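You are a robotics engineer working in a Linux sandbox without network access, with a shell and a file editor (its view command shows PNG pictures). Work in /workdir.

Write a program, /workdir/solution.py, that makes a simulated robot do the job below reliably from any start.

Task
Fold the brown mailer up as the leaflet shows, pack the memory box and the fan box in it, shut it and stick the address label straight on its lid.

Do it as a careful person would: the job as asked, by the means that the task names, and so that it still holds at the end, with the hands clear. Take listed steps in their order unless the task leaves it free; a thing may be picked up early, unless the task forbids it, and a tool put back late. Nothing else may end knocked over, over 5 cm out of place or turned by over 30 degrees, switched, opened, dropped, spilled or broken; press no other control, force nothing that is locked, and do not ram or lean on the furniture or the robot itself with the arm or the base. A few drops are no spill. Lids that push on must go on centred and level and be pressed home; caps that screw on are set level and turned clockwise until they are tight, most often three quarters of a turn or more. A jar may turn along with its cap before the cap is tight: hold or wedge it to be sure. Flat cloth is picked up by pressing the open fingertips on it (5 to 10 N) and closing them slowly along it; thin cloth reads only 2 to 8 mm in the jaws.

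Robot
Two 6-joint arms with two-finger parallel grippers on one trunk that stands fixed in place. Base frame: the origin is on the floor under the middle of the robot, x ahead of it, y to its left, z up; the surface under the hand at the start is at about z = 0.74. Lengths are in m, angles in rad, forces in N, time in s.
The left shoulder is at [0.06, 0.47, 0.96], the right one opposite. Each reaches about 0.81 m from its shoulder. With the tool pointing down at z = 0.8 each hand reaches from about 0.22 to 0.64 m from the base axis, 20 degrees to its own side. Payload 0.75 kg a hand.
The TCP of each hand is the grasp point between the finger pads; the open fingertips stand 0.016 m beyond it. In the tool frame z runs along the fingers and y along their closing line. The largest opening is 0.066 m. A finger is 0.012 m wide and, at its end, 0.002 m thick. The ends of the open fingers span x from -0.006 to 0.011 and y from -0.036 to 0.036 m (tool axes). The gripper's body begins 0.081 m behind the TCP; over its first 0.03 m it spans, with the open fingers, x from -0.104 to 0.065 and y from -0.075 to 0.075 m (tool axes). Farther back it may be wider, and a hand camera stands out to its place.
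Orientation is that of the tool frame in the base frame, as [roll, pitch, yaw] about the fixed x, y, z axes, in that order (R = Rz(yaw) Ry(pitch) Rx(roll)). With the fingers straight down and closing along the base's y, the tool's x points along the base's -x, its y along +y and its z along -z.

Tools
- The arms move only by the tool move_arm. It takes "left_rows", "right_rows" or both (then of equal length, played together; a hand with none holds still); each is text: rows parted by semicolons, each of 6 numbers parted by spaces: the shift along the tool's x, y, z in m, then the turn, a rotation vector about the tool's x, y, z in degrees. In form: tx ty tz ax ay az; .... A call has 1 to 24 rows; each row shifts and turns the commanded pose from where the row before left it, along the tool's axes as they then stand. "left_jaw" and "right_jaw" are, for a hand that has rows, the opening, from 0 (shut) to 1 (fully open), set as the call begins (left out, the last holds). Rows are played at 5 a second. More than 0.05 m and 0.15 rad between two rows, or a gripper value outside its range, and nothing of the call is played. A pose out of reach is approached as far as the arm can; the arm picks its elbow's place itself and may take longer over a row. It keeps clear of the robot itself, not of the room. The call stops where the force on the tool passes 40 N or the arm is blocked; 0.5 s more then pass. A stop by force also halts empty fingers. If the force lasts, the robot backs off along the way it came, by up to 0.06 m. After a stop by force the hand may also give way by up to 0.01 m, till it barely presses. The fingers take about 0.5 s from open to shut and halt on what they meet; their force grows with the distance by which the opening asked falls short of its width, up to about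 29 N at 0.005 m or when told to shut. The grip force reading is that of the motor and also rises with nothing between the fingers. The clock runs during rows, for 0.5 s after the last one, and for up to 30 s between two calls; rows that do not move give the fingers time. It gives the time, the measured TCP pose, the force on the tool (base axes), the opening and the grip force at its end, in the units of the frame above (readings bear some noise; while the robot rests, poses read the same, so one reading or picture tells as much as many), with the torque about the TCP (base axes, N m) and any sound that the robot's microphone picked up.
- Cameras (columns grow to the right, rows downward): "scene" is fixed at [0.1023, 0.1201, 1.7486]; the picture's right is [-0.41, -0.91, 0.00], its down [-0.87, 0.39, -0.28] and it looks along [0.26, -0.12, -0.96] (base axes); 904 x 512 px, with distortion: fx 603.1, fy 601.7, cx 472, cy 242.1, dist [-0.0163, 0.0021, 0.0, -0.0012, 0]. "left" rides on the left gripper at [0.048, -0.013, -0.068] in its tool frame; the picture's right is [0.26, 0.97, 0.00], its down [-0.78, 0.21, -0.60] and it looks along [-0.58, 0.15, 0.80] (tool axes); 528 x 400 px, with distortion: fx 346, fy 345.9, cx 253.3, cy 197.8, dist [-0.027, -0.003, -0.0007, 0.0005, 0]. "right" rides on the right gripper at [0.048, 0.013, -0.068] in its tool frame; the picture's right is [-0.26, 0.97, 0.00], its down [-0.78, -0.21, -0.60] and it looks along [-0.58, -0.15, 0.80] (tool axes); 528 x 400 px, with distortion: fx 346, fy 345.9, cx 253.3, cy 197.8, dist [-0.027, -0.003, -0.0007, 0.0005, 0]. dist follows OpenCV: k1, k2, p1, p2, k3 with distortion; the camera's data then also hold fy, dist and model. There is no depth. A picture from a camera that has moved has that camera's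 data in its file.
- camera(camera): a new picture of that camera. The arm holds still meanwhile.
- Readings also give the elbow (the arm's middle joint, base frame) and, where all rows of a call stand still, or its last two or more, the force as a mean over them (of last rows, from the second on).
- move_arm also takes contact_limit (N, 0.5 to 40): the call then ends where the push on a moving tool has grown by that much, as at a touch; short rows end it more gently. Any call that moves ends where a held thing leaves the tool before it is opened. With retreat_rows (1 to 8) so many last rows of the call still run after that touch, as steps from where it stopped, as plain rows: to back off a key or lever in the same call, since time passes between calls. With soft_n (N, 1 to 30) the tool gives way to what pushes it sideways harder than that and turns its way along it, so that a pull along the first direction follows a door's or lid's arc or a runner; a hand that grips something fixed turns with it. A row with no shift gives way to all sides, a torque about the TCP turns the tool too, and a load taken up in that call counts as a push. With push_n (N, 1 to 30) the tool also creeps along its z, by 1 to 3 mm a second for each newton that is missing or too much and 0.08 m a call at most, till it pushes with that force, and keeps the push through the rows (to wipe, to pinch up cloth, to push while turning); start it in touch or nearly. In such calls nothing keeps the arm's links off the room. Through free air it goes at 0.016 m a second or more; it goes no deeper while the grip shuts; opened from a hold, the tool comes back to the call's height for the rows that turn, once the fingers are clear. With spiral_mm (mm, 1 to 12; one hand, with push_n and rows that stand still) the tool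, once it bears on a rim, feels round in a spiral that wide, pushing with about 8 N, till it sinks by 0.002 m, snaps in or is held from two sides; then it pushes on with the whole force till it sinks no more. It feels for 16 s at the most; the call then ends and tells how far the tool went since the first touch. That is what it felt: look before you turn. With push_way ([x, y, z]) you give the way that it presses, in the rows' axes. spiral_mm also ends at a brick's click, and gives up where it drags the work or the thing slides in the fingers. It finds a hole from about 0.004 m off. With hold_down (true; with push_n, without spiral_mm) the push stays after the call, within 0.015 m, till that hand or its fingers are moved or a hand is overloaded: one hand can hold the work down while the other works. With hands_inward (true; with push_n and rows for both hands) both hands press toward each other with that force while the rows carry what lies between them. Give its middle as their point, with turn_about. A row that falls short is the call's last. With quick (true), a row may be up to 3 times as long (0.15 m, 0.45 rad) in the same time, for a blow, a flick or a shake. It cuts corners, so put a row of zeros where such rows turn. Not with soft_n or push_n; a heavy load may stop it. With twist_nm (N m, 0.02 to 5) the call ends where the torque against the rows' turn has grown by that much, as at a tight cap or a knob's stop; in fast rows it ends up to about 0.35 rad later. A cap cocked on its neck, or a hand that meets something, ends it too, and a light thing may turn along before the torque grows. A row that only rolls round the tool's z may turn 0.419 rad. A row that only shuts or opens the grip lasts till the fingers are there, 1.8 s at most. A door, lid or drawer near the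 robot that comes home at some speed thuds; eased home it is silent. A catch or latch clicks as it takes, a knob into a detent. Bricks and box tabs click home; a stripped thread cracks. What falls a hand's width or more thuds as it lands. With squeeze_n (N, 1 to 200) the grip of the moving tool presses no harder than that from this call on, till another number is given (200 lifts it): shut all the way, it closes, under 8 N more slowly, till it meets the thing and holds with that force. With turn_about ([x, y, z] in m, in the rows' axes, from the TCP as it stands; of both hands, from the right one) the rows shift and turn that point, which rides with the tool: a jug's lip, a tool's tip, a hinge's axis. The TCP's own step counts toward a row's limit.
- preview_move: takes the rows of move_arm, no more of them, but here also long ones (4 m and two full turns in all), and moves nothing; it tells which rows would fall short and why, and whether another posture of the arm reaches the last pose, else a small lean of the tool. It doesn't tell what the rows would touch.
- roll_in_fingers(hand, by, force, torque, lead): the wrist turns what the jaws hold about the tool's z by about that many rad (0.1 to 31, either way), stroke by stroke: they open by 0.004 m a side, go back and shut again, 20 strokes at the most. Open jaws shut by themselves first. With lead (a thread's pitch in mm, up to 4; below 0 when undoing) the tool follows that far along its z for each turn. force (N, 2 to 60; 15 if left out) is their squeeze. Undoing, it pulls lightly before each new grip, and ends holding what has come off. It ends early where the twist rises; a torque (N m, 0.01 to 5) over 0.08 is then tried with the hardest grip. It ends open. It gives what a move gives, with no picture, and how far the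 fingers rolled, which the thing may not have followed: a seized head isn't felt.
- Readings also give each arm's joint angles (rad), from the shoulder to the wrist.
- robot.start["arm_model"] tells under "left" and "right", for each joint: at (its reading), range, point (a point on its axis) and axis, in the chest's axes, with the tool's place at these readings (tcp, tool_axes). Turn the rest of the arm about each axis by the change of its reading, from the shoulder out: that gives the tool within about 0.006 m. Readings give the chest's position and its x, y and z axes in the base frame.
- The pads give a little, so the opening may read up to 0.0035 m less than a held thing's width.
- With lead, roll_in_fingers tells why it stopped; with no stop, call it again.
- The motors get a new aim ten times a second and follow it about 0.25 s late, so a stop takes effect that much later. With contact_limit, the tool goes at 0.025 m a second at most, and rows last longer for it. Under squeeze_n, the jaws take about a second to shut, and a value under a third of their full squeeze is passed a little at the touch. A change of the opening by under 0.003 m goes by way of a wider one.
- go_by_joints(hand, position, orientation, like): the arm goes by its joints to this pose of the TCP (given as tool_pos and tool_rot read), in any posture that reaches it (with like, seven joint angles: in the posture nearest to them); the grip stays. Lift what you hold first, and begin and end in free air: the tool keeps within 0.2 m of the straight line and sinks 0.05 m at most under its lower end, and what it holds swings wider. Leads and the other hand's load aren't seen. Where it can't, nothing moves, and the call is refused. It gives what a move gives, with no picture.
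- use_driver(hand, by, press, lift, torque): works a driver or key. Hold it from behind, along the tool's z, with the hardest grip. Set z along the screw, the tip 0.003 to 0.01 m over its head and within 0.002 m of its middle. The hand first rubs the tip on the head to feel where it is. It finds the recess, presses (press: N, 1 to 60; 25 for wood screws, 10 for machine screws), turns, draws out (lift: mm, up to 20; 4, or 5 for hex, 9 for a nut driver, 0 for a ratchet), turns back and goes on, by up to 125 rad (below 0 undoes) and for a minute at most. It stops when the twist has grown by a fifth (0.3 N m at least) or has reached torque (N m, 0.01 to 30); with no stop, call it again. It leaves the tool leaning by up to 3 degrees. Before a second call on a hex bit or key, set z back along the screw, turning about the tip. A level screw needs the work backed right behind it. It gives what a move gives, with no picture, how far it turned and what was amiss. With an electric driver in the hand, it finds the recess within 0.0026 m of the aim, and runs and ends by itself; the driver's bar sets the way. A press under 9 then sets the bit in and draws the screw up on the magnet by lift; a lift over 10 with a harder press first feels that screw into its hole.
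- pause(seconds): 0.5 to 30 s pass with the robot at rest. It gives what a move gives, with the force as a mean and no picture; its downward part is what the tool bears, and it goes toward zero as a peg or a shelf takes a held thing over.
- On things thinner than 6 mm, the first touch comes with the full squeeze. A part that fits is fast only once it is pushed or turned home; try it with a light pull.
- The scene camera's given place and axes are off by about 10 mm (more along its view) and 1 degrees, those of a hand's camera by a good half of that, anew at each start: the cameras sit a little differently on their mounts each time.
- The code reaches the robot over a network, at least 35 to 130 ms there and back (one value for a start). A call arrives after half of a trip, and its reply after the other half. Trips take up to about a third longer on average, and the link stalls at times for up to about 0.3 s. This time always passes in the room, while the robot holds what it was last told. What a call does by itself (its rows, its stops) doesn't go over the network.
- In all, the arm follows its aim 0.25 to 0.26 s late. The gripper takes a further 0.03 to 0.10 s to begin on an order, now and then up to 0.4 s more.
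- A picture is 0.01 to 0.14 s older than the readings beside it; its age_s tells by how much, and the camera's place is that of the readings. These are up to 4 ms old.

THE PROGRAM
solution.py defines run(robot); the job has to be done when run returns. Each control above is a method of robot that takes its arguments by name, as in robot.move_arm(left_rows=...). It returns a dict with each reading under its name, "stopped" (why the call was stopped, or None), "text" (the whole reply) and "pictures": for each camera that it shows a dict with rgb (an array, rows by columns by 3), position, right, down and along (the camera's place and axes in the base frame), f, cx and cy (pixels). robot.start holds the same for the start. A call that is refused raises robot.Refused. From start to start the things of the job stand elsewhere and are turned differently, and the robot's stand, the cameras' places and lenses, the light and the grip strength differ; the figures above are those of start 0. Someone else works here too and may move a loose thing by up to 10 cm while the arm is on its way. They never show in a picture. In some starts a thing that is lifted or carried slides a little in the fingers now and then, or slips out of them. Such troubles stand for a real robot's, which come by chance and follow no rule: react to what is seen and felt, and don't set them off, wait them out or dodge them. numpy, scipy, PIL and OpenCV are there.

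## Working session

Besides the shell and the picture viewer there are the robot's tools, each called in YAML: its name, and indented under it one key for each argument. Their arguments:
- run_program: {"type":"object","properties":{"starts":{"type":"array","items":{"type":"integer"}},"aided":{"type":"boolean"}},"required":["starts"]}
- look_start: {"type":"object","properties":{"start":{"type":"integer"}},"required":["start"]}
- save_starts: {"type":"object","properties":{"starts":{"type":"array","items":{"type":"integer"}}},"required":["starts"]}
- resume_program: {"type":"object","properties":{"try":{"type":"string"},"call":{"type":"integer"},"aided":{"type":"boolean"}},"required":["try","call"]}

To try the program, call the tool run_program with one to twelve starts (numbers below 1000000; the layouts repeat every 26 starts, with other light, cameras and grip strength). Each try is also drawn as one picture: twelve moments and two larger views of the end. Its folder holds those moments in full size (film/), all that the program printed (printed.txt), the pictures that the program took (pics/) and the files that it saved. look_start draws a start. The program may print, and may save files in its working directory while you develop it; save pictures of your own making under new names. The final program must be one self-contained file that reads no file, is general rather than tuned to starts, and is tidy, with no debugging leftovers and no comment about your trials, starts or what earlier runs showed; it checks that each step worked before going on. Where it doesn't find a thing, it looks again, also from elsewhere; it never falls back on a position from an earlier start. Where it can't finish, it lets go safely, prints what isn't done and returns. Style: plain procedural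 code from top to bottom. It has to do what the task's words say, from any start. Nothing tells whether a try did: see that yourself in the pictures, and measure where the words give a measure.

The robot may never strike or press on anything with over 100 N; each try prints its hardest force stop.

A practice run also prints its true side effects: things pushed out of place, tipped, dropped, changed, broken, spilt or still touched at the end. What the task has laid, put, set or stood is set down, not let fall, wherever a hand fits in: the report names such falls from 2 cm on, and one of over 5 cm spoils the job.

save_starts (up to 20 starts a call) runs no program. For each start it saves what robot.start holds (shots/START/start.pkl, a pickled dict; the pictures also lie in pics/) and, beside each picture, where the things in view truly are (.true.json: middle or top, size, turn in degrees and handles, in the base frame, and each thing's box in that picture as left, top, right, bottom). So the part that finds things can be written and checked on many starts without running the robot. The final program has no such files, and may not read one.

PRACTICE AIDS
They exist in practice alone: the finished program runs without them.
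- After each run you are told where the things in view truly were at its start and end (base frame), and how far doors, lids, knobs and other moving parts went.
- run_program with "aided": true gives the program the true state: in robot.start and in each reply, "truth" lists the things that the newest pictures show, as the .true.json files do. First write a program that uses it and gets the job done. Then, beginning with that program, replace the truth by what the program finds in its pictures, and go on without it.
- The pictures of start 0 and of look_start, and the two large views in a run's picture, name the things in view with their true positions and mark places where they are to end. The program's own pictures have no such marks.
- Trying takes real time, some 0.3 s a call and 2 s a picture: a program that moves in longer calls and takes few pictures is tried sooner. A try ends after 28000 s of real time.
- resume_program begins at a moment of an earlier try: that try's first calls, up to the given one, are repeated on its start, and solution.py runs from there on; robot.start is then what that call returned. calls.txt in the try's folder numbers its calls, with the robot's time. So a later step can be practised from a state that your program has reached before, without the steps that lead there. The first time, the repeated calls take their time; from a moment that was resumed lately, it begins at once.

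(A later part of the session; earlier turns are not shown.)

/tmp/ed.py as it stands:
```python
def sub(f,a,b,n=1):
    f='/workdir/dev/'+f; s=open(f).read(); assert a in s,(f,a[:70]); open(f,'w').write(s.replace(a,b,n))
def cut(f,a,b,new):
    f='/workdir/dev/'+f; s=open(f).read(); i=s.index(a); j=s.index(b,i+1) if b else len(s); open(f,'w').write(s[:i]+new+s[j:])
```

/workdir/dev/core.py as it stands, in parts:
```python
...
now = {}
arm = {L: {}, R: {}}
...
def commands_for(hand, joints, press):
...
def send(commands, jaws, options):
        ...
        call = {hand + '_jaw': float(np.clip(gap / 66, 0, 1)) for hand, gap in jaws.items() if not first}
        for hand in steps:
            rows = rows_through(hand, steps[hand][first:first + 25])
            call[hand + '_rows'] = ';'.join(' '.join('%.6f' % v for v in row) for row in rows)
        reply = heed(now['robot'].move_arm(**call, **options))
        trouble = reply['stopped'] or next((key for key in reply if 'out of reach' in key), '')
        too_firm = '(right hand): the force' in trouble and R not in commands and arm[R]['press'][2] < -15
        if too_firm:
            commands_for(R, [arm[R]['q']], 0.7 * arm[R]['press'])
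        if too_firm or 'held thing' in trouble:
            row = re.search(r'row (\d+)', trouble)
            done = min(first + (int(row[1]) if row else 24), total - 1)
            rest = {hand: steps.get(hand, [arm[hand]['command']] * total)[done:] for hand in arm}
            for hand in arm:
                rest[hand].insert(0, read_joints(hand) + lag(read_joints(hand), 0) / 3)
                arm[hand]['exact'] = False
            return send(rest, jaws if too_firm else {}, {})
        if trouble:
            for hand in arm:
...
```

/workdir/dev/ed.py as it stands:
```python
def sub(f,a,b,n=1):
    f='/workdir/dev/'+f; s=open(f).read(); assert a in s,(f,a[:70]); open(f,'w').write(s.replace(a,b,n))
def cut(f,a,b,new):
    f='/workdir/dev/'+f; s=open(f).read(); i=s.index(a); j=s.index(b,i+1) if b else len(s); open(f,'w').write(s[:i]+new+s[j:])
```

run_program:
  starts: [257,267,231]
  aided: true

```text
start 257: the program ran to its end; ended at 1718 s after 901 calls; force stops 1, the hardest at 40 N; side effects: none; picture: runs/090_start257/film.png
truly, at the start (base frame, m): brown mailer middle [0.391, 0.336, 0.741], turned -102.0 degrees; memory box middle [0.496, -0.046, 0.748], turned -89.0 degrees; brown mailer inside top [0.394, 0.335, 0.743], turned -102.0 degrees; fan box middle [0.394, -0.017, 0.751], turned 61.0 degrees; address label middle [0.44, -0.218, 0.815], turned -100.0 degrees; brown mailer right outer wall middle [0.365, 0.211, 0.741], turned to -0.0 degrees (shut 90.0, open 0.0); brown mailer right front ear middle [0.28, 0.241, 0.741], turned to -0.0 degrees (shut 90.0, open 0.0); brown mailer right wall top middle [0.357, 0.174, 0.741], turned to 0.0 degrees (shut 90.0, open 0.0); brown mailer right inner wall middle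 [0.35, 0.138, 0.741], turned to 0.0 degrees (shut 90.0, open 0.0); brown mailer right back ear middle [0.455, 0.205, 0.741], turned to 0.0 degrees (shut 90.0, open 0.0); brown mailer front wall middle [0.302, 0.354, 0.741], turned to 0.0 degrees (shut 90.0, open 0.0); brown mailer back wall middle [0.479, 0.318, 0.741], turned to -0.0 degrees (shut 90.0, open 0.0); brown mailer right lid wing middle [0.545, 0.195, 0.741], turned to 0.0 degrees (shut 90.0, open 0.0); brown mailer left front ear middle [0.326, 0.466, 0.741], turned to -0.0 degrees (shut 90.0, open 0.0); brown mailer lid middle [0.566, 0.3, 0.741], turned to -0.0 degrees (shut 90.0, open 0.0); label feeder middle [0.465, -0.223, 0.777], turned -100.0 degrees
truly, at the end (base frame, m): address label middle [0.398, 0.141, 0.809], turned -74.0 degrees; brown mailer right wall top middle [0.404, 0.076, 0.809], turned to 93.8 degrees (shut 90.0, open 0.0); brown mailer lid middle [0.383, 0.164, 0.807], turned to 93.5 degrees (shut 90.0, open 0.0); brown mailer right lid wing middle [0.405, 0.087, 0.782], turned to 94.8 degrees (shut 90.0, open 0.0); brown mailer front wall middle [0.323, 0.147, 0.775], turned to 85.6 degrees (shut 90.0, open 0.0); brown mailer right front ear middle [0.372, 0.067, 0.776], turned to 89.5 degrees (shut 90.0, open 0.0); brown mailer tuck flap middle [0.329, 0.149, 0.774], turned to 85.8 degrees (shut 90.0, open 0.0); brown mailer right inner wall middle [0.403, 0.08, 0.776], turned to 85.6 degrees (shut 90.0, open 0.0); brown mailer right outer wall middle [0.405, 0.073, 0.776], turned to 89.6 degrees (shut 90.0, open 0.0); brown mailer left wall top middle [0.356, 0.25, 0.809], turned to 92.5 degrees (shut 90.0, open 0.0); brown mailer back wall middle [0.435, 0.178, 0.776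], turned to 88.9 degrees (shut 90.0, open 0.0); brown mailer left lid wing middle [0.362, 0.242, 0.782], turned to 91.4 degrees (shut 90.0, open 0.0); brown mailer left inner wall middle [0.357, 0.246, 0.776], turned to 86.9 degrees (shut 90.0, open 0.0); brown mailer left outer wall middle [0.355, 0.253, 0.776], turned to 89.6 degrees (shut 90.0, open 0.0); label feeder middle [0.465, -0.223, 0.777], turned -100.0 degrees; mailer leaflet middle [0.667, -0.082, 0.873], turned -89.0 degrees
truly, parts that move: brown mailer right outer wall turns from 90 (shut) to 0 (open) degrees: -0 at the start, -3.2 to 90.4 on the way, 89.6 at the end; brown mailer right front ear turns from 90 (shut) to 0 (open) degrees: -0 at the start, -22.4 to 147.5 on the way, 89.5 at the end; brown mailer right wall top turns from 90 (shut) to 0 (open) degrees: 0 at the start, -0.5 to 99.1 on the way, 93.8 at the end; brown mailer right inner wall turns from 90 (shut) to 0 (open) degrees: 0 at the start, 0 to 111 on the way, 85.6 at the end; brown mailer right back ear turns from 90 (shut) to 0 (open) degrees: 0 at the start, -26.9 to 144 on the way, 89.5 at the end; brown mailer front wall turns from 90 (shut) to 0 (open) degrees: 0 at the start, 0 to 146.3 on the way, 85.6 at the end; brown mailer back wall turns from 90 (shut) to 0 (open) degrees: -0 at the start, -0.1 to 153 on the way, 88.9 at the end; brown mailer right lid wing turns from 90 (shut) to 0 (open) degrees: 0 at the start, -1.4 to 163.3 on the way, 94.8 at the end

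start 267: the program ran to its end; ended at 1728 s after 863 calls; force stops 0; side effects: none; picture: runs/090_start267/film.png
truly, at the start (base frame, m): brown mailer middle [0.474, 0.371, 0.741], turned -47.0 degrees; memory box middle [0.388, 0.113, 0.748], turned -60.0 degrees; brown mailer inside top [0.476, 0.374, 0.743], turned -47.0 degrees; fan box middle [0.354, -0.069, 0.751], turned 174.0 degrees; address label middle [0.415, -0.206, 0.815], turned -98.0 degrees; brown mailer left front ear middle [0.33, 0.394, 0.741], turned to -0.0 degrees (shut 90.0, open 0.0); brown mailer left outer wall middle [0.386, 0.464, 0.741], turned to -0.0 degrees (shut 90.0, open 0.0); brown mailer front wall middle [0.408, 0.31, 0.741], turned to 0.0 degrees (shut 90.0, open 0.0); brown mailer left wall top middle [0.36, 0.491, 0.741], turned to 0.0 degrees (shut 90.0, open 0.0); brown mailer left inner wall middle [0.335, 0.518, 0.741], turned to 0.0 degrees (shut 90.0, open 0.0); brown mailer left back ear middle [0.459, 0.516, 0.741], turned to 0.0 degrees (shut 90.0, open 0.0); brown mailer back wall middle [0.539, 0.434, 0.741], turned to -0.0 degrees (shut 90.0, open 0.0); brown mailer right front ear middle [0.488, 0.227, 0.741], turned to -0.0 degrees (shut 90.0, open 0.0); brown mailer right outer wall middle [0.561, 0.279, 0.741], turned to -0.0 degrees (shut 90.0, open 0.0); label feeder middle [0.44, -0.21, 0.777], turned -98.0 degrees; brown mailer left lid wing middle [0.53, 0.573, 0.741], turned to 0.0 degrees (shut 90.0, open 0.0)
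truly, at the end (base frame, m): address label middle [0.401, 0.153, 0.809], turned -71.0 degrees; brown mailer lid middle [0.394, 0.173, 0.807], turned to 94.6 degrees (shut 90.0, open 0.0); brown mailer right wall top middle [0.42, 0.086, 0.809], turned to 94.7 degrees (shut 90.0, open 0.0); brown mailer left wall top middle [0.361, 0.257, 0.809], turned to 92.6 degrees (shut 90.0, open 0.0); brown mailer tuck flap middle [0.341, 0.155, 0.774], turned to 84.6 degrees (shut 90.0, open 0.0); brown mailer front wall middle [0.334, 0.152, 0.775], turned to 85.5 degrees (shut 90.0, open 0.0); brown mailer right lid wing middle [0.422, 0.096, 0.782], turned to 91.0 degrees (shut 90.0, open 0.0); brown mailer back wall middle [0.445, 0.191, 0.776], turned to 87.8 degrees (shut 90.0, open 0.0); brown mailer right inner wall middle [0.418, 0.09, 0.775], turned to 84.7 degrees (shut 90.0, open 0.0); brown mailer left lid wing middle [0.369, 0.25, 0.782], turned to 91.3 degrees (shut 90.0, open 0.0); brown mailer right outer wall middle [0.421, 0.083, 0.776], turned to 89.6 degrees (shut 90.0, open 0.0); brown mailer right back ear middle [0.45, 0.097, 0.775], turned to 89.5 degrees (shut 90.0, open 0.0); brown mailer left inner wall middle [0.362, 0.253, 0.776], turned to 86.8 degrees (shut 90.0, open 0.0); brown mailer left front ear middle [0.329, 0.246, 0.776], turned to 89.5 degrees (shut 90.0, open 0.0); brown mailer left outer wall middle [0.36, 0.26, 0.776], turned to 89.6 degrees (shut 90.0, open 0.0); brown mailer left back ear middle [0.391, 0.268, 0.775], turned to 89.5 degrees (shut 90.0, open 0.0)
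truly, parts that move: brown mailer left front ear turns from 90 (shut) to 0 (open) degrees: -0 at the start, -20.2 to 139.4 on the way, 89.5 at the end; brown mailer left outer wall turns from 90 (shut) to 0 (open) degrees: -0 at the start, -1.7 to 90.4 on the way, 89.6 at the end; brown mailer front wall turns from 90 (shut) to 0 (open) degrees: 0 at the start, 0 to 145.4 on the way, 85.5 at the end; brown mailer left wall top turns from 90 (shut) to 0 (open) degrees: 0 at the start, -1 to 95.8 on the way, 92.6 at the end; brown mailer left inner wall turns from 90 (shut) to 0 (open) degrees: 0 at the start, 0 to 111.1 on the way, 86.8 at the end; brown mailer left back ear turns from 90 (shut) to 0 (open) degrees: 0 at the start, -44.1 to 142.7 on the way, 89.5 at the end; brown mailer back wall turns from 90 (shut) to 0 (open) degrees: -0 at the start, -0.1 to 152.1 on the way, 87.8 at the end; brown mailer right front ear turns from 90 (shut) to 0 (open) degrees: -0 at the start, -20.2 to 146.7 on the way, 89.5 at the end

start 231: the program ran to its end; ended at 1702 s after 849 calls; force stops 1, the hardest at 40 N; side effects: none; picture: runs/090_start231/film.png
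truly, at the start (base frame, m): brown mailer middle [0.391, 0.336, 0.741], turned -102.0 degrees; memory box middle [0.496, -0.046, 0.748], turned -89.0 degrees; brown mailer inside top [0.394, 0.335, 0.743], turned -102.0 degrees; fan box middle [0.394, -0.017, 0.751], turned 61.0 degrees; address label middle [0.44, -0.218, 0.815], turned -100.0 degrees; brown mailer back wall middle [0.479, 0.318, 0.741], turned to -0.0 degrees (shut 90.0, open 0.0); brown mailer right outer wall middle [0.365, 0.211, 0.741], turned to -0.0 degrees (shut 90.0, open 0.0); brown mailer front wall middle [0.302, 0.354, 0.741], turned to 0.0 degrees (shut 90.0, open 0.0); brown mailer right back ear middle [0.455, 0.205, 0.741], turned to 0.0 degrees (shut 90.0, open 0.0); brown mailer right front ear middle [0.28, 0.241, 0.741], turned to -0.0 degrees (shut 90.0, open 0.0); brown mailer right wall top middle [0.357, 0.174, 0.741], turned to 0.0 degrees (shut 90.0, open 0.0); label feeder middle [0.465, -0.223, 0.777], turned -100.0 degrees; brown mailer left outer wall middle [0.416, 0.461, 0.741], turned to -0.0 degrees (shut 90.0, open 0.0); brown mailer right inner wall middle [0.35, 0.138, 0.741], turned to 0.0 degrees (shut 90.0, open 0.0); brown mailer left back ear middle [0.501, 0.431, 0.741], turned to 0.0 degrees (shut 90.0, open 0.0); brown mailer lid middle [0.566, 0.3, 0.741], turned to -0.0 degrees (shut 90.0, open 0.0)
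truly, at the end (base frame, m): address label middle [0.386, 0.143, 0.809], turned -74.0 degrees; brown mailer lid middle [0.381, 0.165, 0.807], turned to 92.1 degrees (shut 90.0, open 0.0); brown mailer right wall top middle [0.404, 0.077, 0.809], turned to 94.3 degrees (shut 90.0, open 0.0); brown mailer left wall top middle [0.355, 0.251, 0.809], turned to 92.4 degrees (shut 90.0, open 0.0); brown mailer front wall middle [0.323, 0.148, 0.775], turned to 85.3 degrees (shut 90.0, open 0.0); brown mailer right lid wing middle [0.404, 0.088, 0.782], turned to 94.0 degrees (shut 90.0, open 0.0); brown mailer right front ear middle [0.372, 0.068, 0.776], turned to 89.5 degrees (shut 90.0, open 0.0); brown mailer right inner wall middle [0.403, 0.081, 0.776], turned to 85.1 degrees (shut 90.0, open 0.0); brown mailer right outer wall middle [0.405, 0.074, 0.776], turned to 89.6 degrees (shut 90.0, open 0.0); brown mailer back wall middle [0.434, 0.18, 0.776], turned to 90.3 degrees (shut 90.0, open 0.0); brown mailer left front ear middle [0.322, 0.241, 0.776], turned to 89.5 degrees (shut 90.0, open 0.0); brown mailer left inner wall middle [0.356, 0.247, 0.776], turned to 87.0 degrees (shut 90.0, open 0.0); brown mailer left outer wall middle [0.354, 0.254, 0.776], turned to 89.6 degrees (shut 90.0, open 0.0); label feeder middle [0.466, -0.222, 0.777], turned -100.0 degrees; mailer leaflet middle [0.667, -0.082, 0.873], turned -89.0 degrees
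truly, parts that move: brown mailer back wall turns from 90 (shut) to 0 (open) degrees: -0 at the start, -0.1 to 148.2 on the way, 90.3 at the end; brown mailer right outer wall turns from 90 (shut) to 0 (open) degrees: -0 at the start, -1.1 to 90.4 on the way, 89.6 at the end; brown mailer front wall turns from 90 (shut) to 0 (open) degrees: 0 at the start, 0 to 145.3 on the way, 85.3 at the end; brown mailer right back ear turns from 90 (shut) to 0 (open) degrees: 0 at the start, -27.8 to 143.7 on the way, 89.5 at the end; brown mailer right front ear turns from 90 (shut) to 0 (open) degrees: -0 at the start, -19.8 to 148.8 on the way, 89.5 at the end; brown mailer right wall top turns from 90 (shut) to 0 (open) degrees: 0 at the start, -0.6 to 99 on the way, 94.3 at the end; brown mailer left outer wall turns from 90 (shut) to 0 (open) degrees: -0 at the start, -0.3 to 90.4 on the way, 89.6 at the end; brown mailer right inner wall turns from 90 (shut) to 0 (open) degrees: 0 at the start, 0 to 110.5 on the way, 85.1 at the end
```

```bash
cd /workdir; for s in 257 267 231; do echo "== $s"; grep -A13 -E "INJECT fail" runs/090_start$s/log.txt | cut -c1-140; grep -A5 "INJECT push" runs/090_start$s/log.txt | cut -c1-140; grep -A3 "DRAW OUT" runs/090_start$s/log.txt | cut -c1-140; done
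```

```text
== 257
  #432 INJECT fail l(87,1,23)e(0,1,-0)F(0,-3,-0)w8.5 M(-3,1,-1)t0 rt=69 ri=111
>> Trying again: injected
#442 look 0.86 1.7s moved (15.8,-5.2,-1.2) err (-1.5,-0.7,0.3)t0 ro=50 ri=57 rw=-3 
  #449 held r(-81,-5,73)e(-2,-1,-4)F(-3,1,21)w49.8 M(1,1,-0)t2 ro=86 rt=63 ri=76
  #457 ridge l(123,-12,63)e(-14,-3,2)F(14,3,23)w56.6 rbe=86 ro=63 rt=77 ri=35
#465 look 0.82 1.1s moved (-0.8,-0.1,-0.6) err (-0.0,-1.0,-0.3)t0 ro=51 ri=47 
  #467 again l(78,-1,63)e(2,-1,-1)F(-2,6,1)w65.6 ro=74 rt=56 ri=52
  #470 forked l(77,-1,21)e(-0,-1,0)F(1,-1,4)w38.1 rbe=89 ro=88 rt=72 ri=80
REDRAW right
  #472 pinched l(89,-0,22)e(-1,-0,-1)F(-1,2,-1)w8.8 ri=110
  !! 474 {'heard': 'click, click'}
  #474 drawn l(89,-1,13)e(-2,-1,-0)F(-1,-1,19)w8.7 rt=81 ri=100
#482 look 0.91 1.2s moved (-0.7,0.5,0.5) err (0.2,-0.0,0.2)t0 ro=89 ri=90 rw=1/-1 
MARK fold_right_side 483 clock 992 cpu 52 pics 66
INJECT push 5 stopped in row 4 (right hand): the force on the tool passed its limit at 40 N (the readings are from after the stop); the comm
  #324 pinched l(-90,1,23)e(-0,1,0)F(-0,-2,-1)w8.4 lt=70 li=110
  !! 326 {'heard': 'click, click'}
  #326 drawn l(-91,2,19)e(0,2,6)F(1,-1,21)w8.7 lt=80 li=100
  #328 after r(204,-4,4)e(9,-0,-5)F(4,1,2)w65.8
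#335 look 0.74 0.7s moved (-1.4,3.8,-0.2) err (-0.6,4.7,-0.4)t0 lo=90 li=90 
DRAW OUT memory box (496.0,-50.0,-89.5)
  #598 seen memory box 0.79 (443.9,-42.1,-89.0) err (-0.5,-0.0,0.3) z8 t0
DRAWN (443.9,-42.1,-89.0)
  #601 seen memory box 0.91 (443.9,-42.1,-89.0) err (-0.5,-0.0,0.3) z8 t0
== 267
  #339 INJECT fail l(-89,0,22)e(-2,0,-1)F(1,-7,1)w8.1 lo=90 lt=69 li=111
>> Trying again: injected
#349 look 0.86 1.2s moved (-8.7,-9.8,1.1) err (-0.3,-0.1,-0.4)t0 f=87/86 lo=51 li=60 
  #350 held r(215,-0,4)e(1,0,0)F(-3,-0,21)w66.1 lfe=84 lbe=84 lo=51 lt=53 li=61
  #358 ridge l(-130,-7,59)e(3,2,-1)F(-17,-2,17)w57.4 lt=89 li=25
#366 look 0.83 1.5s moved (2.0,-0.5,-0.1) err (-0.5,-0.5,-0.5)t0 lo=52 li=45 
  #368 again l(-76,0,63)e(0,0,-1)F(2,-5,2)w65.7 lfe=87 lo=75 lt=56 li=51
  #371 forked l(-77,-0,20)e(0,-0,-1)F(1,-0,3)w38.4 lbe=89 lo=88 lt=74 li=79
REDRAW left
  #373 pinched l(-88,-0,21)e(2,-0,-2)F(5,-6,1)w8.0 lt=70 li=110
  !! 375 {'heard': 'click, click'}
  #375 drawn l(-89,1,14)e(2,1,1)F(3,1,18)w8.8 lt=80 li=100
#383 look 0.81 0.8s moved (-0.2,-0.1,0.2) err (-0.7,-0.6,-0.2)t0 lo=90 li=90 
MARK fold_left_side 384 clock 799 cpu 34 pics 52
INJECT push 5 None
  #473 pinched l(88,1,25)e(-2,1,2)F(-2,0,-2)w8.5 rt=69 ri=112
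  !! 475 {'heard': 'click, click'}
  #475 drawn l(88,-1,15)e(-3,-1,2)F(-1,1,19)w9.3 rt=81 ri=99
  #477 after r(-82,-5,72)e(-2,-0,-5)F(7,1,18)w50.0
#484 look 0.84 1.6s moved (-2.9,0.1,0.2) err (-1.5,-0.7,0.3)t1 ro=88 ri=97 rw=-2/-1 
DRAW OUT fan box (358.0,-70.0,173.0)
>> Trying again: no hand reaches the fan box
#570 look 0.87 0.4s moved (0.2,-0.5,-0.0) err (-0.3,-0.4,0.5)t0 
  #573 seen fan box 0.93 (357.0,-69.9,174.0) err (1.9,-0.3,0.2) z11 t0
== 231
  #427 INJECT fail l(86,-1,21)e(-1,-1,-2)F(0,-4,-4)w8.3 M(-3,2,-1)t0 rt=70 ri=110
>> Trying again: injected
#437 look 0.82 1.2s moved (-3.4,1.5,-0.2) err (-0.8,-0.0,0.7)t0 ro=90 rt=55/69 ri=65 rw=-2/-1 BAD
REDRAW right
  #441 pinched l(89,-1,22)e(-1,-1,-1)F(-3,-3,7)w8.2
  !! 443 {'heard': 'click, click'}
  #443 drawn l(90,-1,13)e(-1,-1,-0)F(-2,-1,18)w8.9 rt=81 ri=100
#451 look 0.83 0.8s moved (-0.2,0.6,-0.5) err (-0.6,-0.3,0.2)t0 ro=89 ri=90 
MARK fold_right_side 452 clock 980 cpu 45 pics 62
  #453 held r(-80,-8,74)e(-1,-1,-0)F(2,-1,22)w50.1
right wing ease 25 -130
  #458 right wing bent l(99,30,141)e(1,-3,-1)F(-1,5,0)w1.9 rw=64
  #465 right wing l(38,56,129)e(1,-1,1)F(3,-4,1)w20.6 rw=158
#476 look 0.86 1.0s moved (-2.3,0.2,0.6) err (-1.7,-0.7,0.8)t0 rw=95/94 
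INJECT push 5 stopped in row 4 (right hand): the force on the tool passed its limit at 40 N (the readings are from after the stop); the comm
  #324 pinched l(-85,1,24)e(5,1,1)F(4,-5,1)w8.3 M(5,1,-0)t0 lo=90 lt=70 li=110
  !! 326 {'heard': 'click, click'}
  #326 drawn l(-85,3,19)e(6,3,6)F(3,-4,21)w9.0 M(5,1,-0)t0 lt=81 li=100
  #328 after r(204,-6,6)e(7,-2,-2)F(-1,0,2)w66.0 M(5,1,-0)t0
#335 look 0.84 1.1s moved (4.6,3.3,-0.2) err (-0.7,2.4,-0.0)t0 lo=90 li=90 
DRAW OUT memory box (495.0,-50.0,-89.5)
  #540 seen memory box 0.77 (444.0,-47.1,-89.5) err (1.7,-0.2,-0.1) z8 t0
DRAWN (444.0,-47.1,-89.5)
  #543 seen memory box 0.84 (444.0,-47.1,-89.5) err (1.7,-0.2,-0.1) z8 t0
```

```bash
cd /workdir/dev && mv extra.py old/inject.py && cat > _e.py <<'EOF'
from ed import *
sub('core.py', """            commands_for(R, [arm[R]['q']], 0.7 * arm[R]['press'])
""", """            commands_for(R, [arm[R]['q']], 0.7 * arm[R]['press'])
            now['holding'] = 'loosely'
""")
EOF
python3 _e.py && cd .. && dev/b - && dev/m "23 7 2 4" F 2>&1 | cut -c1-150 | tail -4; dev/final && cp solution.py final_c.py
```

```text
10:33:51
23  898/ 17 {drag: 43, sets: lf441,399,-71 rm310,30,-90 lm441,399,-71 }
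7  928/ 18 {sets: lm355,15,0 lm441,399,-71 rf310,30,90 lf441,399,-71 }
2  951/ 14 {sets: lm550,75,-60 lm355,120,-90 lm441,399,-71 rf370,30,90 lf441,399,-71 }
4  946/ 17 {sets: rf295,-30,120 rm355,-105,-150 lf441,399,-71 rm310,30,-90 lm441,399,-71 , SWEPT fold_front: {leaflet: 8}, drag: 192}
undefined set() unused set() lines 2307 long 0
```

run_program:
  starts: [268,269,270,271,272,273,274,275,276,277,278,279]

```text
start 268: the program ran to its end; ended at 1510 s after 788 calls; force stops 0; side effects: none; picture: runs/091_start268/film.png
truly, at the start (base frame, m): brown mailer middle [0.467, 0.271, 0.741], turned -20.0 degrees; memory box middle [0.332, 0.123, 0.748], turned -8.0 degrees; brown mailer inside top [0.468, 0.275, 0.743], turned -20.0 degrees; fan box middle [0.41, -0.126, 0.751], turned 44.0 degrees; address label middle [0.337, -0.274, 0.815], turned -84.0 degrees; brown mailer left outer wall middle [0.347, 0.315, 0.741], turned to -0.0 degrees (shut 90.0, open 0.0); brown mailer left back ear middle [0.389, 0.394, 0.741], turned to 0.0 degrees (shut 90.0, open 0.0); brown mailer left wall top middle [0.312, 0.328, 0.741], turned to 0.0 degrees (shut 90.0, open 0.0); brown mailer back wall middle [0.498, 0.356, 0.741], turned to -0.0 degrees (shut 90.0, open 0.0); brown mailer left front ear middle [0.328, 0.227, 0.741], turned to -0.0 degrees (shut 90.0, open 0.0); brown mailer left inner wall middle [0.277, 0.34, 0.741], turned to 0.0 degrees (shut 90.0, open 0.0); brown mailer front wall middle [0.436, 0.186, 0.741], turned to 0.0 degrees (shut 90.0, open 0.0); brown mailer left lid wing middle [0.427, 0.476, 0.741], turned to 0.0 degrees (shut 90.0, open 0.0); label feeder middle [0.363, -0.271, 0.777], turned -84.0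 degrees; brown mailer lid middle [0.528, 0.44, 0.741], turned to -0.0 degrees (shut 90.0, open 0.0); brown mailer right back ear middle [0.605, 0.316, 0.741], turned to 0.0 degrees (shut 90.0, open 0.0)
truly, at the end (base frame, m): brown mailer middle [0.38, 0.155, 0.741], turned -74.0 degrees; address label middle [0.392, 0.135, 0.809], turned -73.0 degrees; label feeder middle [0.363, -0.271, 0.777], turned -84.0 degrees; brown mailer left wall top middle [0.355, 0.241, 0.809], turned to 92.6 degrees (shut 90.0, open 0.0); brown mailer left outer wall middle [0.354, 0.244, 0.776], turned to 89.6 degrees (shut 90.0, open 0.0); brown mailer left inner wall middle [0.356, 0.237, 0.776], turned to 86.8 degrees (shut 90.0, open 0.0); brown mailer left lid wing middle [0.359, 0.232, 0.782], turned to 94.5 degrees (shut 90.0, open 0.0); brown mailer left front ear middle [0.322, 0.232, 0.776], turned to 89.5 degrees (shut 90.0, open 0.0); brown mailer lid middle [0.38, 0.155, 0.807], turned to 91.3 degrees (shut 90.0, open 0.0); mailer leaflet middle [0.603, -0.134, 0.873], turned -92.0 degrees; brown mailer back wall middle [0.433, 0.17, 0.776], turned to 91.1 degrees (shut 90.0, open 0.0); brown mailer tuck flap middle [0.328, 0.139, 0.774], turned to 88.2 degrees (shut 90.0, open 0.0); brown mailer front wall middle [0.323, 0.138, 0.775], turned to 85.3 degrees (shut 90.0, open 0.0)
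truly, parts that move: brown mailer left outer wall turns from 90 (shut) to 0 (open) degrees: -0 at the start, -0.1 to 90.4 on the way, 89.6 at the end; brown mailer left back ear turns from 90 (shut) to 0 (open) degrees: 0 at the start, -41.6 to 142.7 on the way, 89.5 at the end; brown mailer left wall top turns from 90 (shut) to 0 (open) degrees: 0 at the start, -0.9 to 97.6 on the way, 92.6 at the end; brown mailer back wall turns from 90 (shut) to 0 (open) degrees: -0 at the start, -0.1 to 151.5 on the way, 91.1 at the end; brown mailer left front ear turns from 90 (shut) to 0 (open) degrees: -0 at the start, -19.8 to 139.9 on the way, 89.5 at the end; brown mailer left inner wall turns from 90 (shut) to 0 (open) degrees: 0 at the start, 0 to 112.2 on the way, 86.8 at the end; brown mailer front wall turns from 90 (shut) to 0 (open) degrees: 0 at the start, 0 to 145.2 on the way, 85.3 at the end; brown mailer left lid wing turns from 90 (shut) to 0 (open) degrees: 0 at the start, -0.8 to 159.5 on the way, 94.5 at the end

start 269: the program ran to its end; ended at 1545 s after 810 calls; force stops 0; side effects: none; picture: runs/091_start269/film.png
truly, at the start (base frame, m): brown mailer middle [0.406, 0.35, 0.741], turned -65.0 degrees; memory box middle [0.517, -0.026, 0.748], turned -107.0 degrees; brown mailer inside top [0.41, 0.352, 0.743], turned -65.0 degrees; fan box middle [0.379, 0.068, 0.751], turned -88.0 degrees; address label middle [0.401, -0.208, 0.815], turned -73.0 degrees; brown mailer front wall middle [0.324, 0.312, 0.741], turned to 0.0 degrees (shut 90.0, open 0.0); brown mailer left outer wall middle [0.352, 0.466, 0.741], turned to -0.0 degrees (shut 90.0, open 0.0); brown mailer left front ear middle [0.277, 0.417,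 0.741], turned to -0.0 degrees (shut 90.0, open 0.0); brown mailer left wall top middle [0.336, 0.5, 0.741], turned to 0.0 degrees (shut 90.0, open 0.0); brown mailer back wall middle [0.488, 0.389, 0.741], turned to -0.0 degrees (shut 90.0, open 0.0); brown mailer left back ear middle [0.438, 0.492, 0.741], turned to 0.0 degrees (shut 90.0, open 0.0); brown mailer left inner wall middle [0.32, 0.533, 0.741], turned to 0.0 degrees (shut 90.0, open 0.0); brown mailer right front ear middle [0.374, 0.208, 0.741], turned to -0.0 degrees (shut 90.0, open 0.0); brown mailer right outer wall middle [0.46, 0.235, 0.741], turned to -0.0 degrees (shut 90.0, open 0.0); brown mailer right back ear middle [0.536, 0.284, 0.741], turned to 0.0 degrees (shut 90.0, open 0.0); brown mailer lid middle [0.569, 0.427, 0.741], turned to -0.0 degrees (shut 90.0, open 0.0)
truly, at the end (base frame, m): brown mailer middle [0.392, 0.173, 0.741], turned -72.0 degrees; address label middle [0.396, 0.153, 0.809], turned -72.0 degrees; label feeder middle [0.426, -0.201, 0.777], turned -73.0 degrees; brown mailer left wall top middle [0.364, 0.259, 0.809], turned to 92.5 degrees (shut 90.0, open 0.0); brown mailer left outer wall middle [0.363, 0.262, 0.776], turned to 89.6 degrees (shut 90.0, open 0.0); brown mailer left back ear middle [0.395, 0.269, 0.776], turned to 89.5 degrees (shut 90.0, open 0.0); brown mailer left lid wing middle [0.373, 0.252, 0.782], turned to 93.2 degrees (shut 90.0, open 0.0); brown mailer left inner wall middle [0.365, 0.255, 0.776], turned to 86.9 degrees (shut 90.0, open 0.0); brown mailer lid middle [0.397, 0.175, 0.807], turned to 95.9 degrees (shut 90.0, open 0.0); brown mailer back wall middle [0.447, 0.191, 0.776], turned to 86.4 degrees (shut 90.0, open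 0.0); brown mailer tuck flap middle [0.343, 0.157, 0.774], turned to 83.1 degrees (shut 90.0, open 0.0); brown mailer front wall middle [0.335, 0.155, 0.775], turned to 85.3 degrees (shut 90.0, open 0.0)
truly, parts that move: brown mailer front wall turns from 90 (shut) to 0 (open) degrees: 0 at the start, 0 to 145 on the way, 85.3 at the end; brown mailer left outer wall turns from 90 (shut) to 0 (open) degrees: -0 at the start, -0.4 to 90.4 on the way, 89.6 at the end; brown mailer left front ear turns from 90 (shut) to 0 (open) degrees: -0 at the start, -19 to 139.3 on the way, 89.5 at the end; brown mailer left wall top turns from 90 (shut) to 0 (open) degrees: 0 at the start, -0.9 to 95.1 on the way, 92.5 at the end; brown mailer back wall turns from 90 (shut) to 0 (open) degrees: -0 at the start, -0.1 to 149.3 on the way, 86.4 at the end; brown mailer left back ear turns from 90 (shut) to 0 (open) degrees: 0 at the start, -31.6 to 146.1 on the way, 89.5 at the end; brown mailer left inner wall turns from 90 (shut) to 0 (open) degrees: 0 at the start, 0 to 109.4 on the way, 86.9 at the end; brown mailer right front ear turns from 90 (shut) to 0 (open) degrees: -0 at the start, -19 to 147.9 on the way, 89.5 at the end

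start 270: the program ran to its end; ended at 1573 s after 815 calls; force stops 0; side effects: none; picture: runs/091_start270/film.png
truly, at the start (base frame, m): brown mailer middle [0.4, 0.376, 0.741], turned -106.0 degrees; memory box middle [0.443, 0.029, 0.748], turned 96.0 degrees; brown mailer inside top [0.404, 0.375, 0.743], turned -106.0 degrees; fan box middle [0.33, 0.029, 0.751], turned 84.0 degrees; address label middle [0.406, -0.157, 0.815], turned -91.0 degrees; brown mailer front wall middle [0.313, 0.401, 0.741], turned to 0.0 degrees (shut 90.0, open 0.0); brown mailer right inner wall middle [0.345, 0.182, 0.741], turned to 0.0 degrees (shut 90.0, open 0.0); brown mailer right front ear middle [0.283, 0.29, 0.741], turned to -0.0 degrees (shut 90.0, open 0.0); brown mailer right outer wall middle [0.365, 0.254, 0.741], turned to -0.0 degrees (shut 90.0, open 0.0); label feeder middle [0.432, -0.158, 0.777], turned -91.0 degrees; brown mailer right wall top middle [0.355, 0.218, 0.741], turned to 0.0 degrees (shut 90.0, open 0.0); brown mailer back wall middle [0.487, 0.351, 0.741], turned to -0.0 degrees (shut 90.0, open 0.0); brown mailer right back ear middle [0.454, 0.241, 0.741], turned to 0.0 degrees (shut 90.0, open 0.0); brown mailer left front ear middle [0.346, 0.511, 0.741], turned to -0.0 degrees (shut 90.0, open 0.0); brown mailer left outer wall middle [0.435, 0.499, 0.741], turned to -0.0 degrees (shut 90.0, open 0.0); brown mailer left back ear middle [0.517, 0.462, 0.741], turned to 0.0 degrees (shut 90.0, open 0.0)
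truly, at the end (base frame, m): brown mailer middle [0.388, 0.165, 0.741], turned -73.0 degrees; address label middle [0.397, 0.145, 0.809], turned -72.0 degrees; label feeder middle [0.432, -0.158, 0.777], turned -91.0 degrees; brown mailer left wall top middle [0.361, 0.251, 0.809], turned to 92.9 degrees (shut 90.0, open 0.0); brown mailer left outer wall middle [0.36, 0.254, 0.776], turned to 89.6 degrees (shut 90.0, open 0.0); brown mailer left inner wall middle [0.362, 0.247, 0.776], turned to 86.5 degrees (shut 90.0, open 0.0); brown mailer left lid wing middle [0.369, 0.243, 0.782], turned to 94.4 degrees (shut 90.0, open 0.0); brown mailer left front ear middle [0.329, 0.24, 0.776], turned to 89.5 degrees (shut 90.0, open 0.0); brown mailer lid middle [0.392, 0.166, 0.807], turned to 94.6 degrees (shut 90.0, open 0.0); brown mailer back wall middle [0.443, 0.182, 0.776], turned to 87.8 degrees (shut 90.0, open 0.0); brown mailer tuck flap middle [0.339, 0.149, 0.774], turned to 84.6 degrees (shut 90.0, open 0.0); brown mailer front wall middle [0.332, 0.147, 0.775], turned to 85.3 degrees (shut 90.0, open 0.0); mailer leaflet middle [0.613, -0.068, 0.873], turned -88.0 degrees
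truly, parts that move: brown mailer front wall turns from 90 (shut) to 0 (open) degrees: 0 at the start, 0 to 144.8 on the way, 85.3 at the end; brown mailer right inner wall turns from 90 (shut) to 0 (open) degrees: 0 at the start, 0 to 110.1 on the way, 84.7 at the end; brown mailer right front ear turns from 90 (shut) to 0 (open) degrees: -0 at the start, -18.7 to 150.3 on the way, 89.5 at the end; brown mailer right outer wall turns from 90 (shut) to 0 (open) degrees: -0 at the start, -4.2 to 90.4 on the way, 89.6 at the end; brown mailer right wall top turns from 90 (shut) to 0 (open) degrees: 0 at the start, -0.4 to 98.1 on the way, 94.7 at the end; brown mailer back wall turns from 90 (shut) to 0 (open) degrees: -0 at the start, -0.1 to 152.4 on the way, 87.8 at the end; brown mailer right back ear turns from 90 (shut) to 0 (open) degrees: 0 at the start, -31.6 to 143.5 on the way, 89.5 at the end; brown mailer left front ear turns from 90 (shut) to 0 (open) degrees: -0 at the start, -18.7 to 139.2 on the way, 89.5 at the end

start 271: the program ran to its end; ended at 1714 s after 859 calls; force stops 0; side effects: fan box was let fall 2 cm into its place; picture: runs/091_start271/film.png
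truly, at the start (base frame, m): brown mailer middle [0.388, 0.398, 0.741], turned -84.0 degrees; memory box middle [0.396, 0.076, 0.748], turned -2.0 degrees; brown mailer inside top [0.392, 0.399, 0.743], turned -84.0 degrees; fan box middle [0.319, -0.003, 0.751], turned -7.0 degrees; address label middle [0.411, -0.163, 0.815], turned -78.0 degrees; brown mailer front wall middle [0.299, 0.389, 0.741], turned to 0.0 degrees (shut 90.0, open 0.0); brown mailer right front ear middle [0.311, 0.275, 0.741], turned to -0.0 degrees (shut 90.0, open 0.0); brown mailer right outer wall middle [0.401, 0.271, 0.741], turned to -0.0 degrees (shut 90.0, open 0.0); brown mailer back wall middle [0.479, 0.407, 0.741], turned to -0.0 degrees (shut 90.0, open 0.0); brown mailer right wall top middle [0.405, 0.234, 0.741], turned to 0.0 degrees (shut 90.0, open 0.0); brown mailer right back ear middle [0.489, 0.293, 0.741], turned to 0.0 degrees (shut 90.0, open 0.0); brown mailer left front ear middle [0.288, 0.504, 0.741], turned to -0.0 degrees (shut 90.0, open 0.0); brown mailer left outer wall middle [0.376, 0.525, 0.741], turned to -0.0 degrees (shut 90.0, open 0.0); brown mailer right inner wall middle [0.409, 0.198, 0.741], turned to 0.0 degrees (shut 90.0, open 0.0); brown mailer left back ear middle [0.466, 0.522, 0.741], turned to 0.0 degrees (shut 90.0, open 0.0); brown mailer left wall top middle [0.372, 0.562, 0.741], turned to 0.0 degrees (shut 90.0, open 0.0)
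truly, at the end (base frame, m): address label middle [0.403, 0.151, 0.809], turned -70.0 degrees; label feeder middle [0.436, -0.158, 0.777], turned -78.0 degrees; brown mailer left wall top middle [0.367, 0.257, 0.809], turned to 92.6 degrees (shut 90.0, open 0.0); brown mailer left outer wall middle [0.366, 0.26, 0.776], turned to 89.6 degrees (shut 90.0, open 0.0); brown mailer left back ear middle [0.398, 0.267, 0.775], turned to 89.5 degrees (shut 90.0, open 0.0); brown mailer left lid wing middle [0.376, 0.251, 0.782], turned to 90.5 degrees (shut 90.0, open 0.0); brown mailer left inner wall middle [0.368, 0.253, 0.776], turned to 86.7 degrees (shut 90.0, open 0.0); brown mailer left front ear middle [0.335, 0.246, 0.776], turned to 89.5 degrees (shut 90.0, open 0.0); brown mailer lid middle [0.4, 0.173, 0.807], turned to 95.5 degrees (shut 90.0, open 0.0); brown mailer back wall middle [0.451, 0.189, 0.776], turned to 86.9 degrees (shut 90.0, open 0.0); brown mailer tuck flap middle [0.347, 0.155, 0.774], turned to 83.6 degrees (shut 90.0, open 0.0); brown mailer front wall middle [0.339, 0.152, 0.775], turned to 85.3 degrees (shut 90.0, open 0.0)
truly, parts that move: brown mailer front wall turns from 90 (shut) to 0 (open) degrees: 0 at the start, 0 to 146.1 on the way, 85.3 at the end; brown mailer right front ear turns from 90 (shut) to 0 (open) degrees: -0 at the start, -22 to 150.7 on the way, 89.5 at the end; brown mailer right outer wall turns from 90 (shut) to 0 (open) degrees: -0 at the start, -4.8 to 90.4 on the way, 89.6 at the end; brown mailer back wall turns from 90 (shut) to 0 (open) degrees: -0 at the start, -0.1 to 150.2 on the way, 86.9 at the end; brown mailer right wall top turns from 90 (shut) to 0 (open) degrees: 0 at the start, -0.6 to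 96.9 on the way, 94.4 at the end; brown mailer right back ear turns from 90 (shut) to 0 (open) degrees: 0 at the start, -31.3 to 144.4 on the way, 89.5 at the end; brown mailer left front ear turns from 90 (shut) to 0 (open) degrees: -0 at the start, -22 to 138.7 on the way, 89.5 at the end; brown mailer left outer wall turns from 90 (shut) to 0 (open) degrees: -0 at the start, -0.5 to 90.4 on the way, 89.6 at the end

start 272: the program ran to its end; ended at 1633 s after 813 calls; force stops 0; side effects: none; picture: runs/091_start272/film.png
truly, at the start (base frame, m): brown mailer middle [0.314, 0.224, 0.741], turned -87.0 degrees; memory box middle [0.409, -0.04, 0.748], turned -161.0 degrees; brown mailer inside top [0.318, 0.224, 0.743], turned -87.0 degrees; fan box middle [0.406, -0.139, 0.751], turned -8.0 degrees; address label middle [0.331, -0.267, 0.815], turned -101.0 degrees; brown mailer right inner wall middle [0.325, 0.023, 0.741], turned to 0.0 degrees (shut 90.0, open 0.0); brown mailer right wall top middle [0.323, 0.059, 0.741], turned to 0.0 degrees (shut 90.0, open 0.0); label feeder middle [0.356, -0.272, 0.777], turned -101.0 degrees; brown mailer right outer wall middle [0.321, 0.097, 0.741], turned to -0.0 degrees (shut 90.0, open 0.0); brown mailer right back ear middle [0.409, 0.114, 0.741], turned to 0.0 degrees (shut 90.0, open 0.0); mailer leaflet middle [0.626, -0.131, 0.873], turned -87.0 degrees; brown mailer front wall middle [0.224, 0.219, 0.741], turned to -0.0 degrees (shut 90.0, open 0.0); brown mailer right front ear middle [0.231, 0.104, 0.741], turned to -0.0 degrees (shut 90.0, open 0.0); brown mailer back wall middle [0.405, 0.229, 0.741], turned to -0.0 degrees (shut 90.0, open 0.0); brown mailer right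 lid wing middle [0.499, 0.126, 0.741], turned to 0.0 degrees (shut 90.0, open 0.0); brown mailer left outer wall middle [0.307, 0.351, 0.741], turned to -0.0 degrees (shut 90.0, open 0.0)
truly, at the end (base frame, m): address label middle [0.396, 0.154, 0.809], turned -72.0 degrees; label feeder middle [0.356, -0.272, 0.777], turned -101.0 degrees; brown mailer left wall top middle [0.365, 0.262, 0.809], turned to 92.5 degrees (shut 90.0, open 0.0); brown mailer left outer wall middle [0.364, 0.265, 0.776], turned to 89.6 degrees (shut 90.0, open 0.0); brown mailer left back ear middle [0.396, 0.272, 0.775], turned to 89.5 degrees (shut 90.0, open 0.0); brown mailer left inner wall middle [0.366, 0.258, 0.776], turned to 86.9 degrees (shut 90.0, open 0.0); brown mailer left lid wing middle [0.373, 0.254, 0.782], turned to 94.3 degrees (shut 90.0, open 0.0); brown mailer left front ear middle [0.333, 0.251, 0.776], turned to 89.5 degrees (shut 90.0, open 0.0); brown mailer lid middle [0.397, 0.178, 0.807], turned to 94.5 degrees (shut 90.0, open 0.0); brown mailer back wall middle [0.448, 0.194, 0.776], turned to 87.9 degrees (shut 90.0, open 0.0); mailer leaflet middle [0.626, -0.131, 0.873], turned -87.0 degrees; brown mailer tuck flap middle [0.343, 0.16, 0.774], turned to 84.7 degrees (shut 90.0, open 0.0); brown mailer front wall middle [0.336, 0.158, 0.775], turned to 85.1 degrees (shut 90.0, open 0.0)
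truly, parts that move: brown mailer right inner wall turns from 90 (shut) to 0 (open) degrees: 0 at the start, 0 to 110.5 on the way, 84.7 at the end; brown mailer right wall top turns from 90 (shut) to 0 (open) degrees: 0 at the start, -0.5 to 96.4 on the way, 94.7 at the end; brown mailer right outer wall turns from 90 (shut) to 0 (open) degrees: -0 at the start, -1.6 to 90.4 on the way, 89.6 at the end; brown mailer right back ear turns from 90 (shut) to 0 (open) degrees: 0 at the start, -21.4 to 141.1 on the way, 89.5 at the end; brown mailer front wall turns from 90 (shut) to 0 (open) degrees: -0 at the start, -0 to 146.1 on the way, 85.1 at the end; brown mailer right front ear turns from 90 (shut) to 0 (open) degrees: -0 at the start, -21.9 to 149.6 on the way, 89.5 at the end; brown mailer back wall turns from 90 (shut) to 0 (open) degrees: -0 at the start, -0.1 to 151.6 on the way, 87.9 at the end; brown mailer right lid wing turns from 90 (shut) to 0 (open) degrees: 0 at the start, 0 to 171.1 on the way, 91.4 at the end

start 273: the program ran to its end; ended at 1551 s after 811 calls; force stops 0; side effects: none; picture: runs/091_start273/film.png
truly, at the start (base frame, m): brown mailer middle [0.326, 0.325, 0.741], turned -94.0 degrees; memory box middle [0.404, 0.026, 0.748], turned -175.0 degrees; brown mailer inside top [0.33, 0.325, 0.743], turned -94.0 degrees; fan box middle [0.343, -0.111, 0.751], turned 111.0 degrees; address label middle [0.438, -0.23, 0.815], turned -91.0 degrees; brown mailer left back ear middle [0.423, 0.434, 0.741], turned to 0.0 degrees (shut 90.0, open 0.0); brown mailer back wall middle [0.417, 0.319, 0.741], turned to -0.0 degrees (shut 90.0, open 0.0); brown mailer left outer wall middle [0.334, 0.452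, 0.741], turned to -0.0 degrees (shut 90.0, open 0.0); brown mailer left lid wing middle [0.512, 0.421, 0.741], turned to 0.0 degrees (shut 90.0, open 0.0); brown mailer left wall top middle [0.337, 0.489, 0.741], turned to 0.0 degrees (shut 90.0, open 0.0); brown mailer lid middle [0.506, 0.314, 0.741], turned to -0.0 degrees (shut 90.0, open 0.0); brown mailer left inner wall middle [0.339, 0.526, 0.741], turned to 0.0 degrees (shut 90.0, open 0.0); brown mailer left front ear middle [0.245, 0.445, 0.741], turned to -0.0 degrees (shut 90.0, open 0.0); brown mailer front wall middle [0.236, 0.33, 0.741], turned to -0.0 degrees (shut 90.0, open 0.0); brown mailer right back ear middle [0.408, 0.204, 0.741], turned to 0.0 degrees (shut 90.0, open 0.0); brown mailer tuck flap middle [0.591, 0.308, 0.741], turned to -0.0 degrees (shut 90.0, open 0.0)
truly, at the end (base frame, m): address label middle [0.389, 0.142, 0.809], turned -74.0 degrees; label feeder middle [0.464, -0.23, 0.777], turned -91.0 degrees; brown mailer left wall top middle [0.358, 0.252, 0.809], turned to 92.1 degrees (shut 90.0, open 0.0); brown mailer left outer wall middle [0.357, 0.255, 0.776], turned to 89.6 degrees (shut 90.0, open 0.0); brown mailer left inner wall middle [0.359, 0.248, 0.776], turned to 87.3 degrees (shut 90.0, open 0.0); brown mailer lid middle [0.382, 0.165, 0.807], turned to 91.3 degrees (shut 90.0, open 0.0); brown mailer back wall middle [0.435, 0.179, 0.776], turned to 91.1 degrees (shut 90.0, open 0.0); brown mailer tuck flap middle [0.329, 0.151, 0.774], turned to 88.2 degrees (shut 90.0, open 0.0); brown mailer front wall middle [0.324, 0.149, 0.775], turned to 85.3 degrees (shut 90.0, open 0.0); mailer leaflet middle [0.639, -0.085, 0.873], turned -90.0 degrees
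truly, parts that move: brown mailer left back ear turns from 90 (shut) to 0 (open) degrees: 0 at the start, -39.7 to 143.4 on the way, 89.5 at the end; brown mailer back wall turns from 90 (shut) to 0 (open) degrees: -0 at the start, -0.1 to 151 on the way, 91.1 at the end; brown mailer left outer wall turns from 90 (shut) to 0 (open) degrees: -0 at the start, -0.9 to 90.4 on the way, 89.6 at the end; brown mailer left lid wing turns from 90 (shut) to 0 (open) degrees: 0 at the start, -1.3 to 162 on the way, 91.5 at the end; brown mailer left wall top turns from 90 (shut) to 0 (open) degrees: 0 at the start, -0.8 to 95.1 on the way, 92.1 at the end; brown mailer lid turns from 90 (shut) to 0 (open) degrees: -0 at the start, -3.5 to 91.3 on the way, 91.3 at the end; brown mailer left inner wall turns from 90 (shut) to 0 (open) degrees: 0 at the start, 0 to 110.2 on the way, 87.3 at the end; brown mailer left front ear turns from 90 (shut) to 0 (open) degrees: -0 at the start, -17.6 to 140.6 on the way, 89.5 at the end

start 274: the program ran to its end; ended at 1727 s after 868 calls; force stops 0; side effects: none; picture: runs/091_start274/film.png
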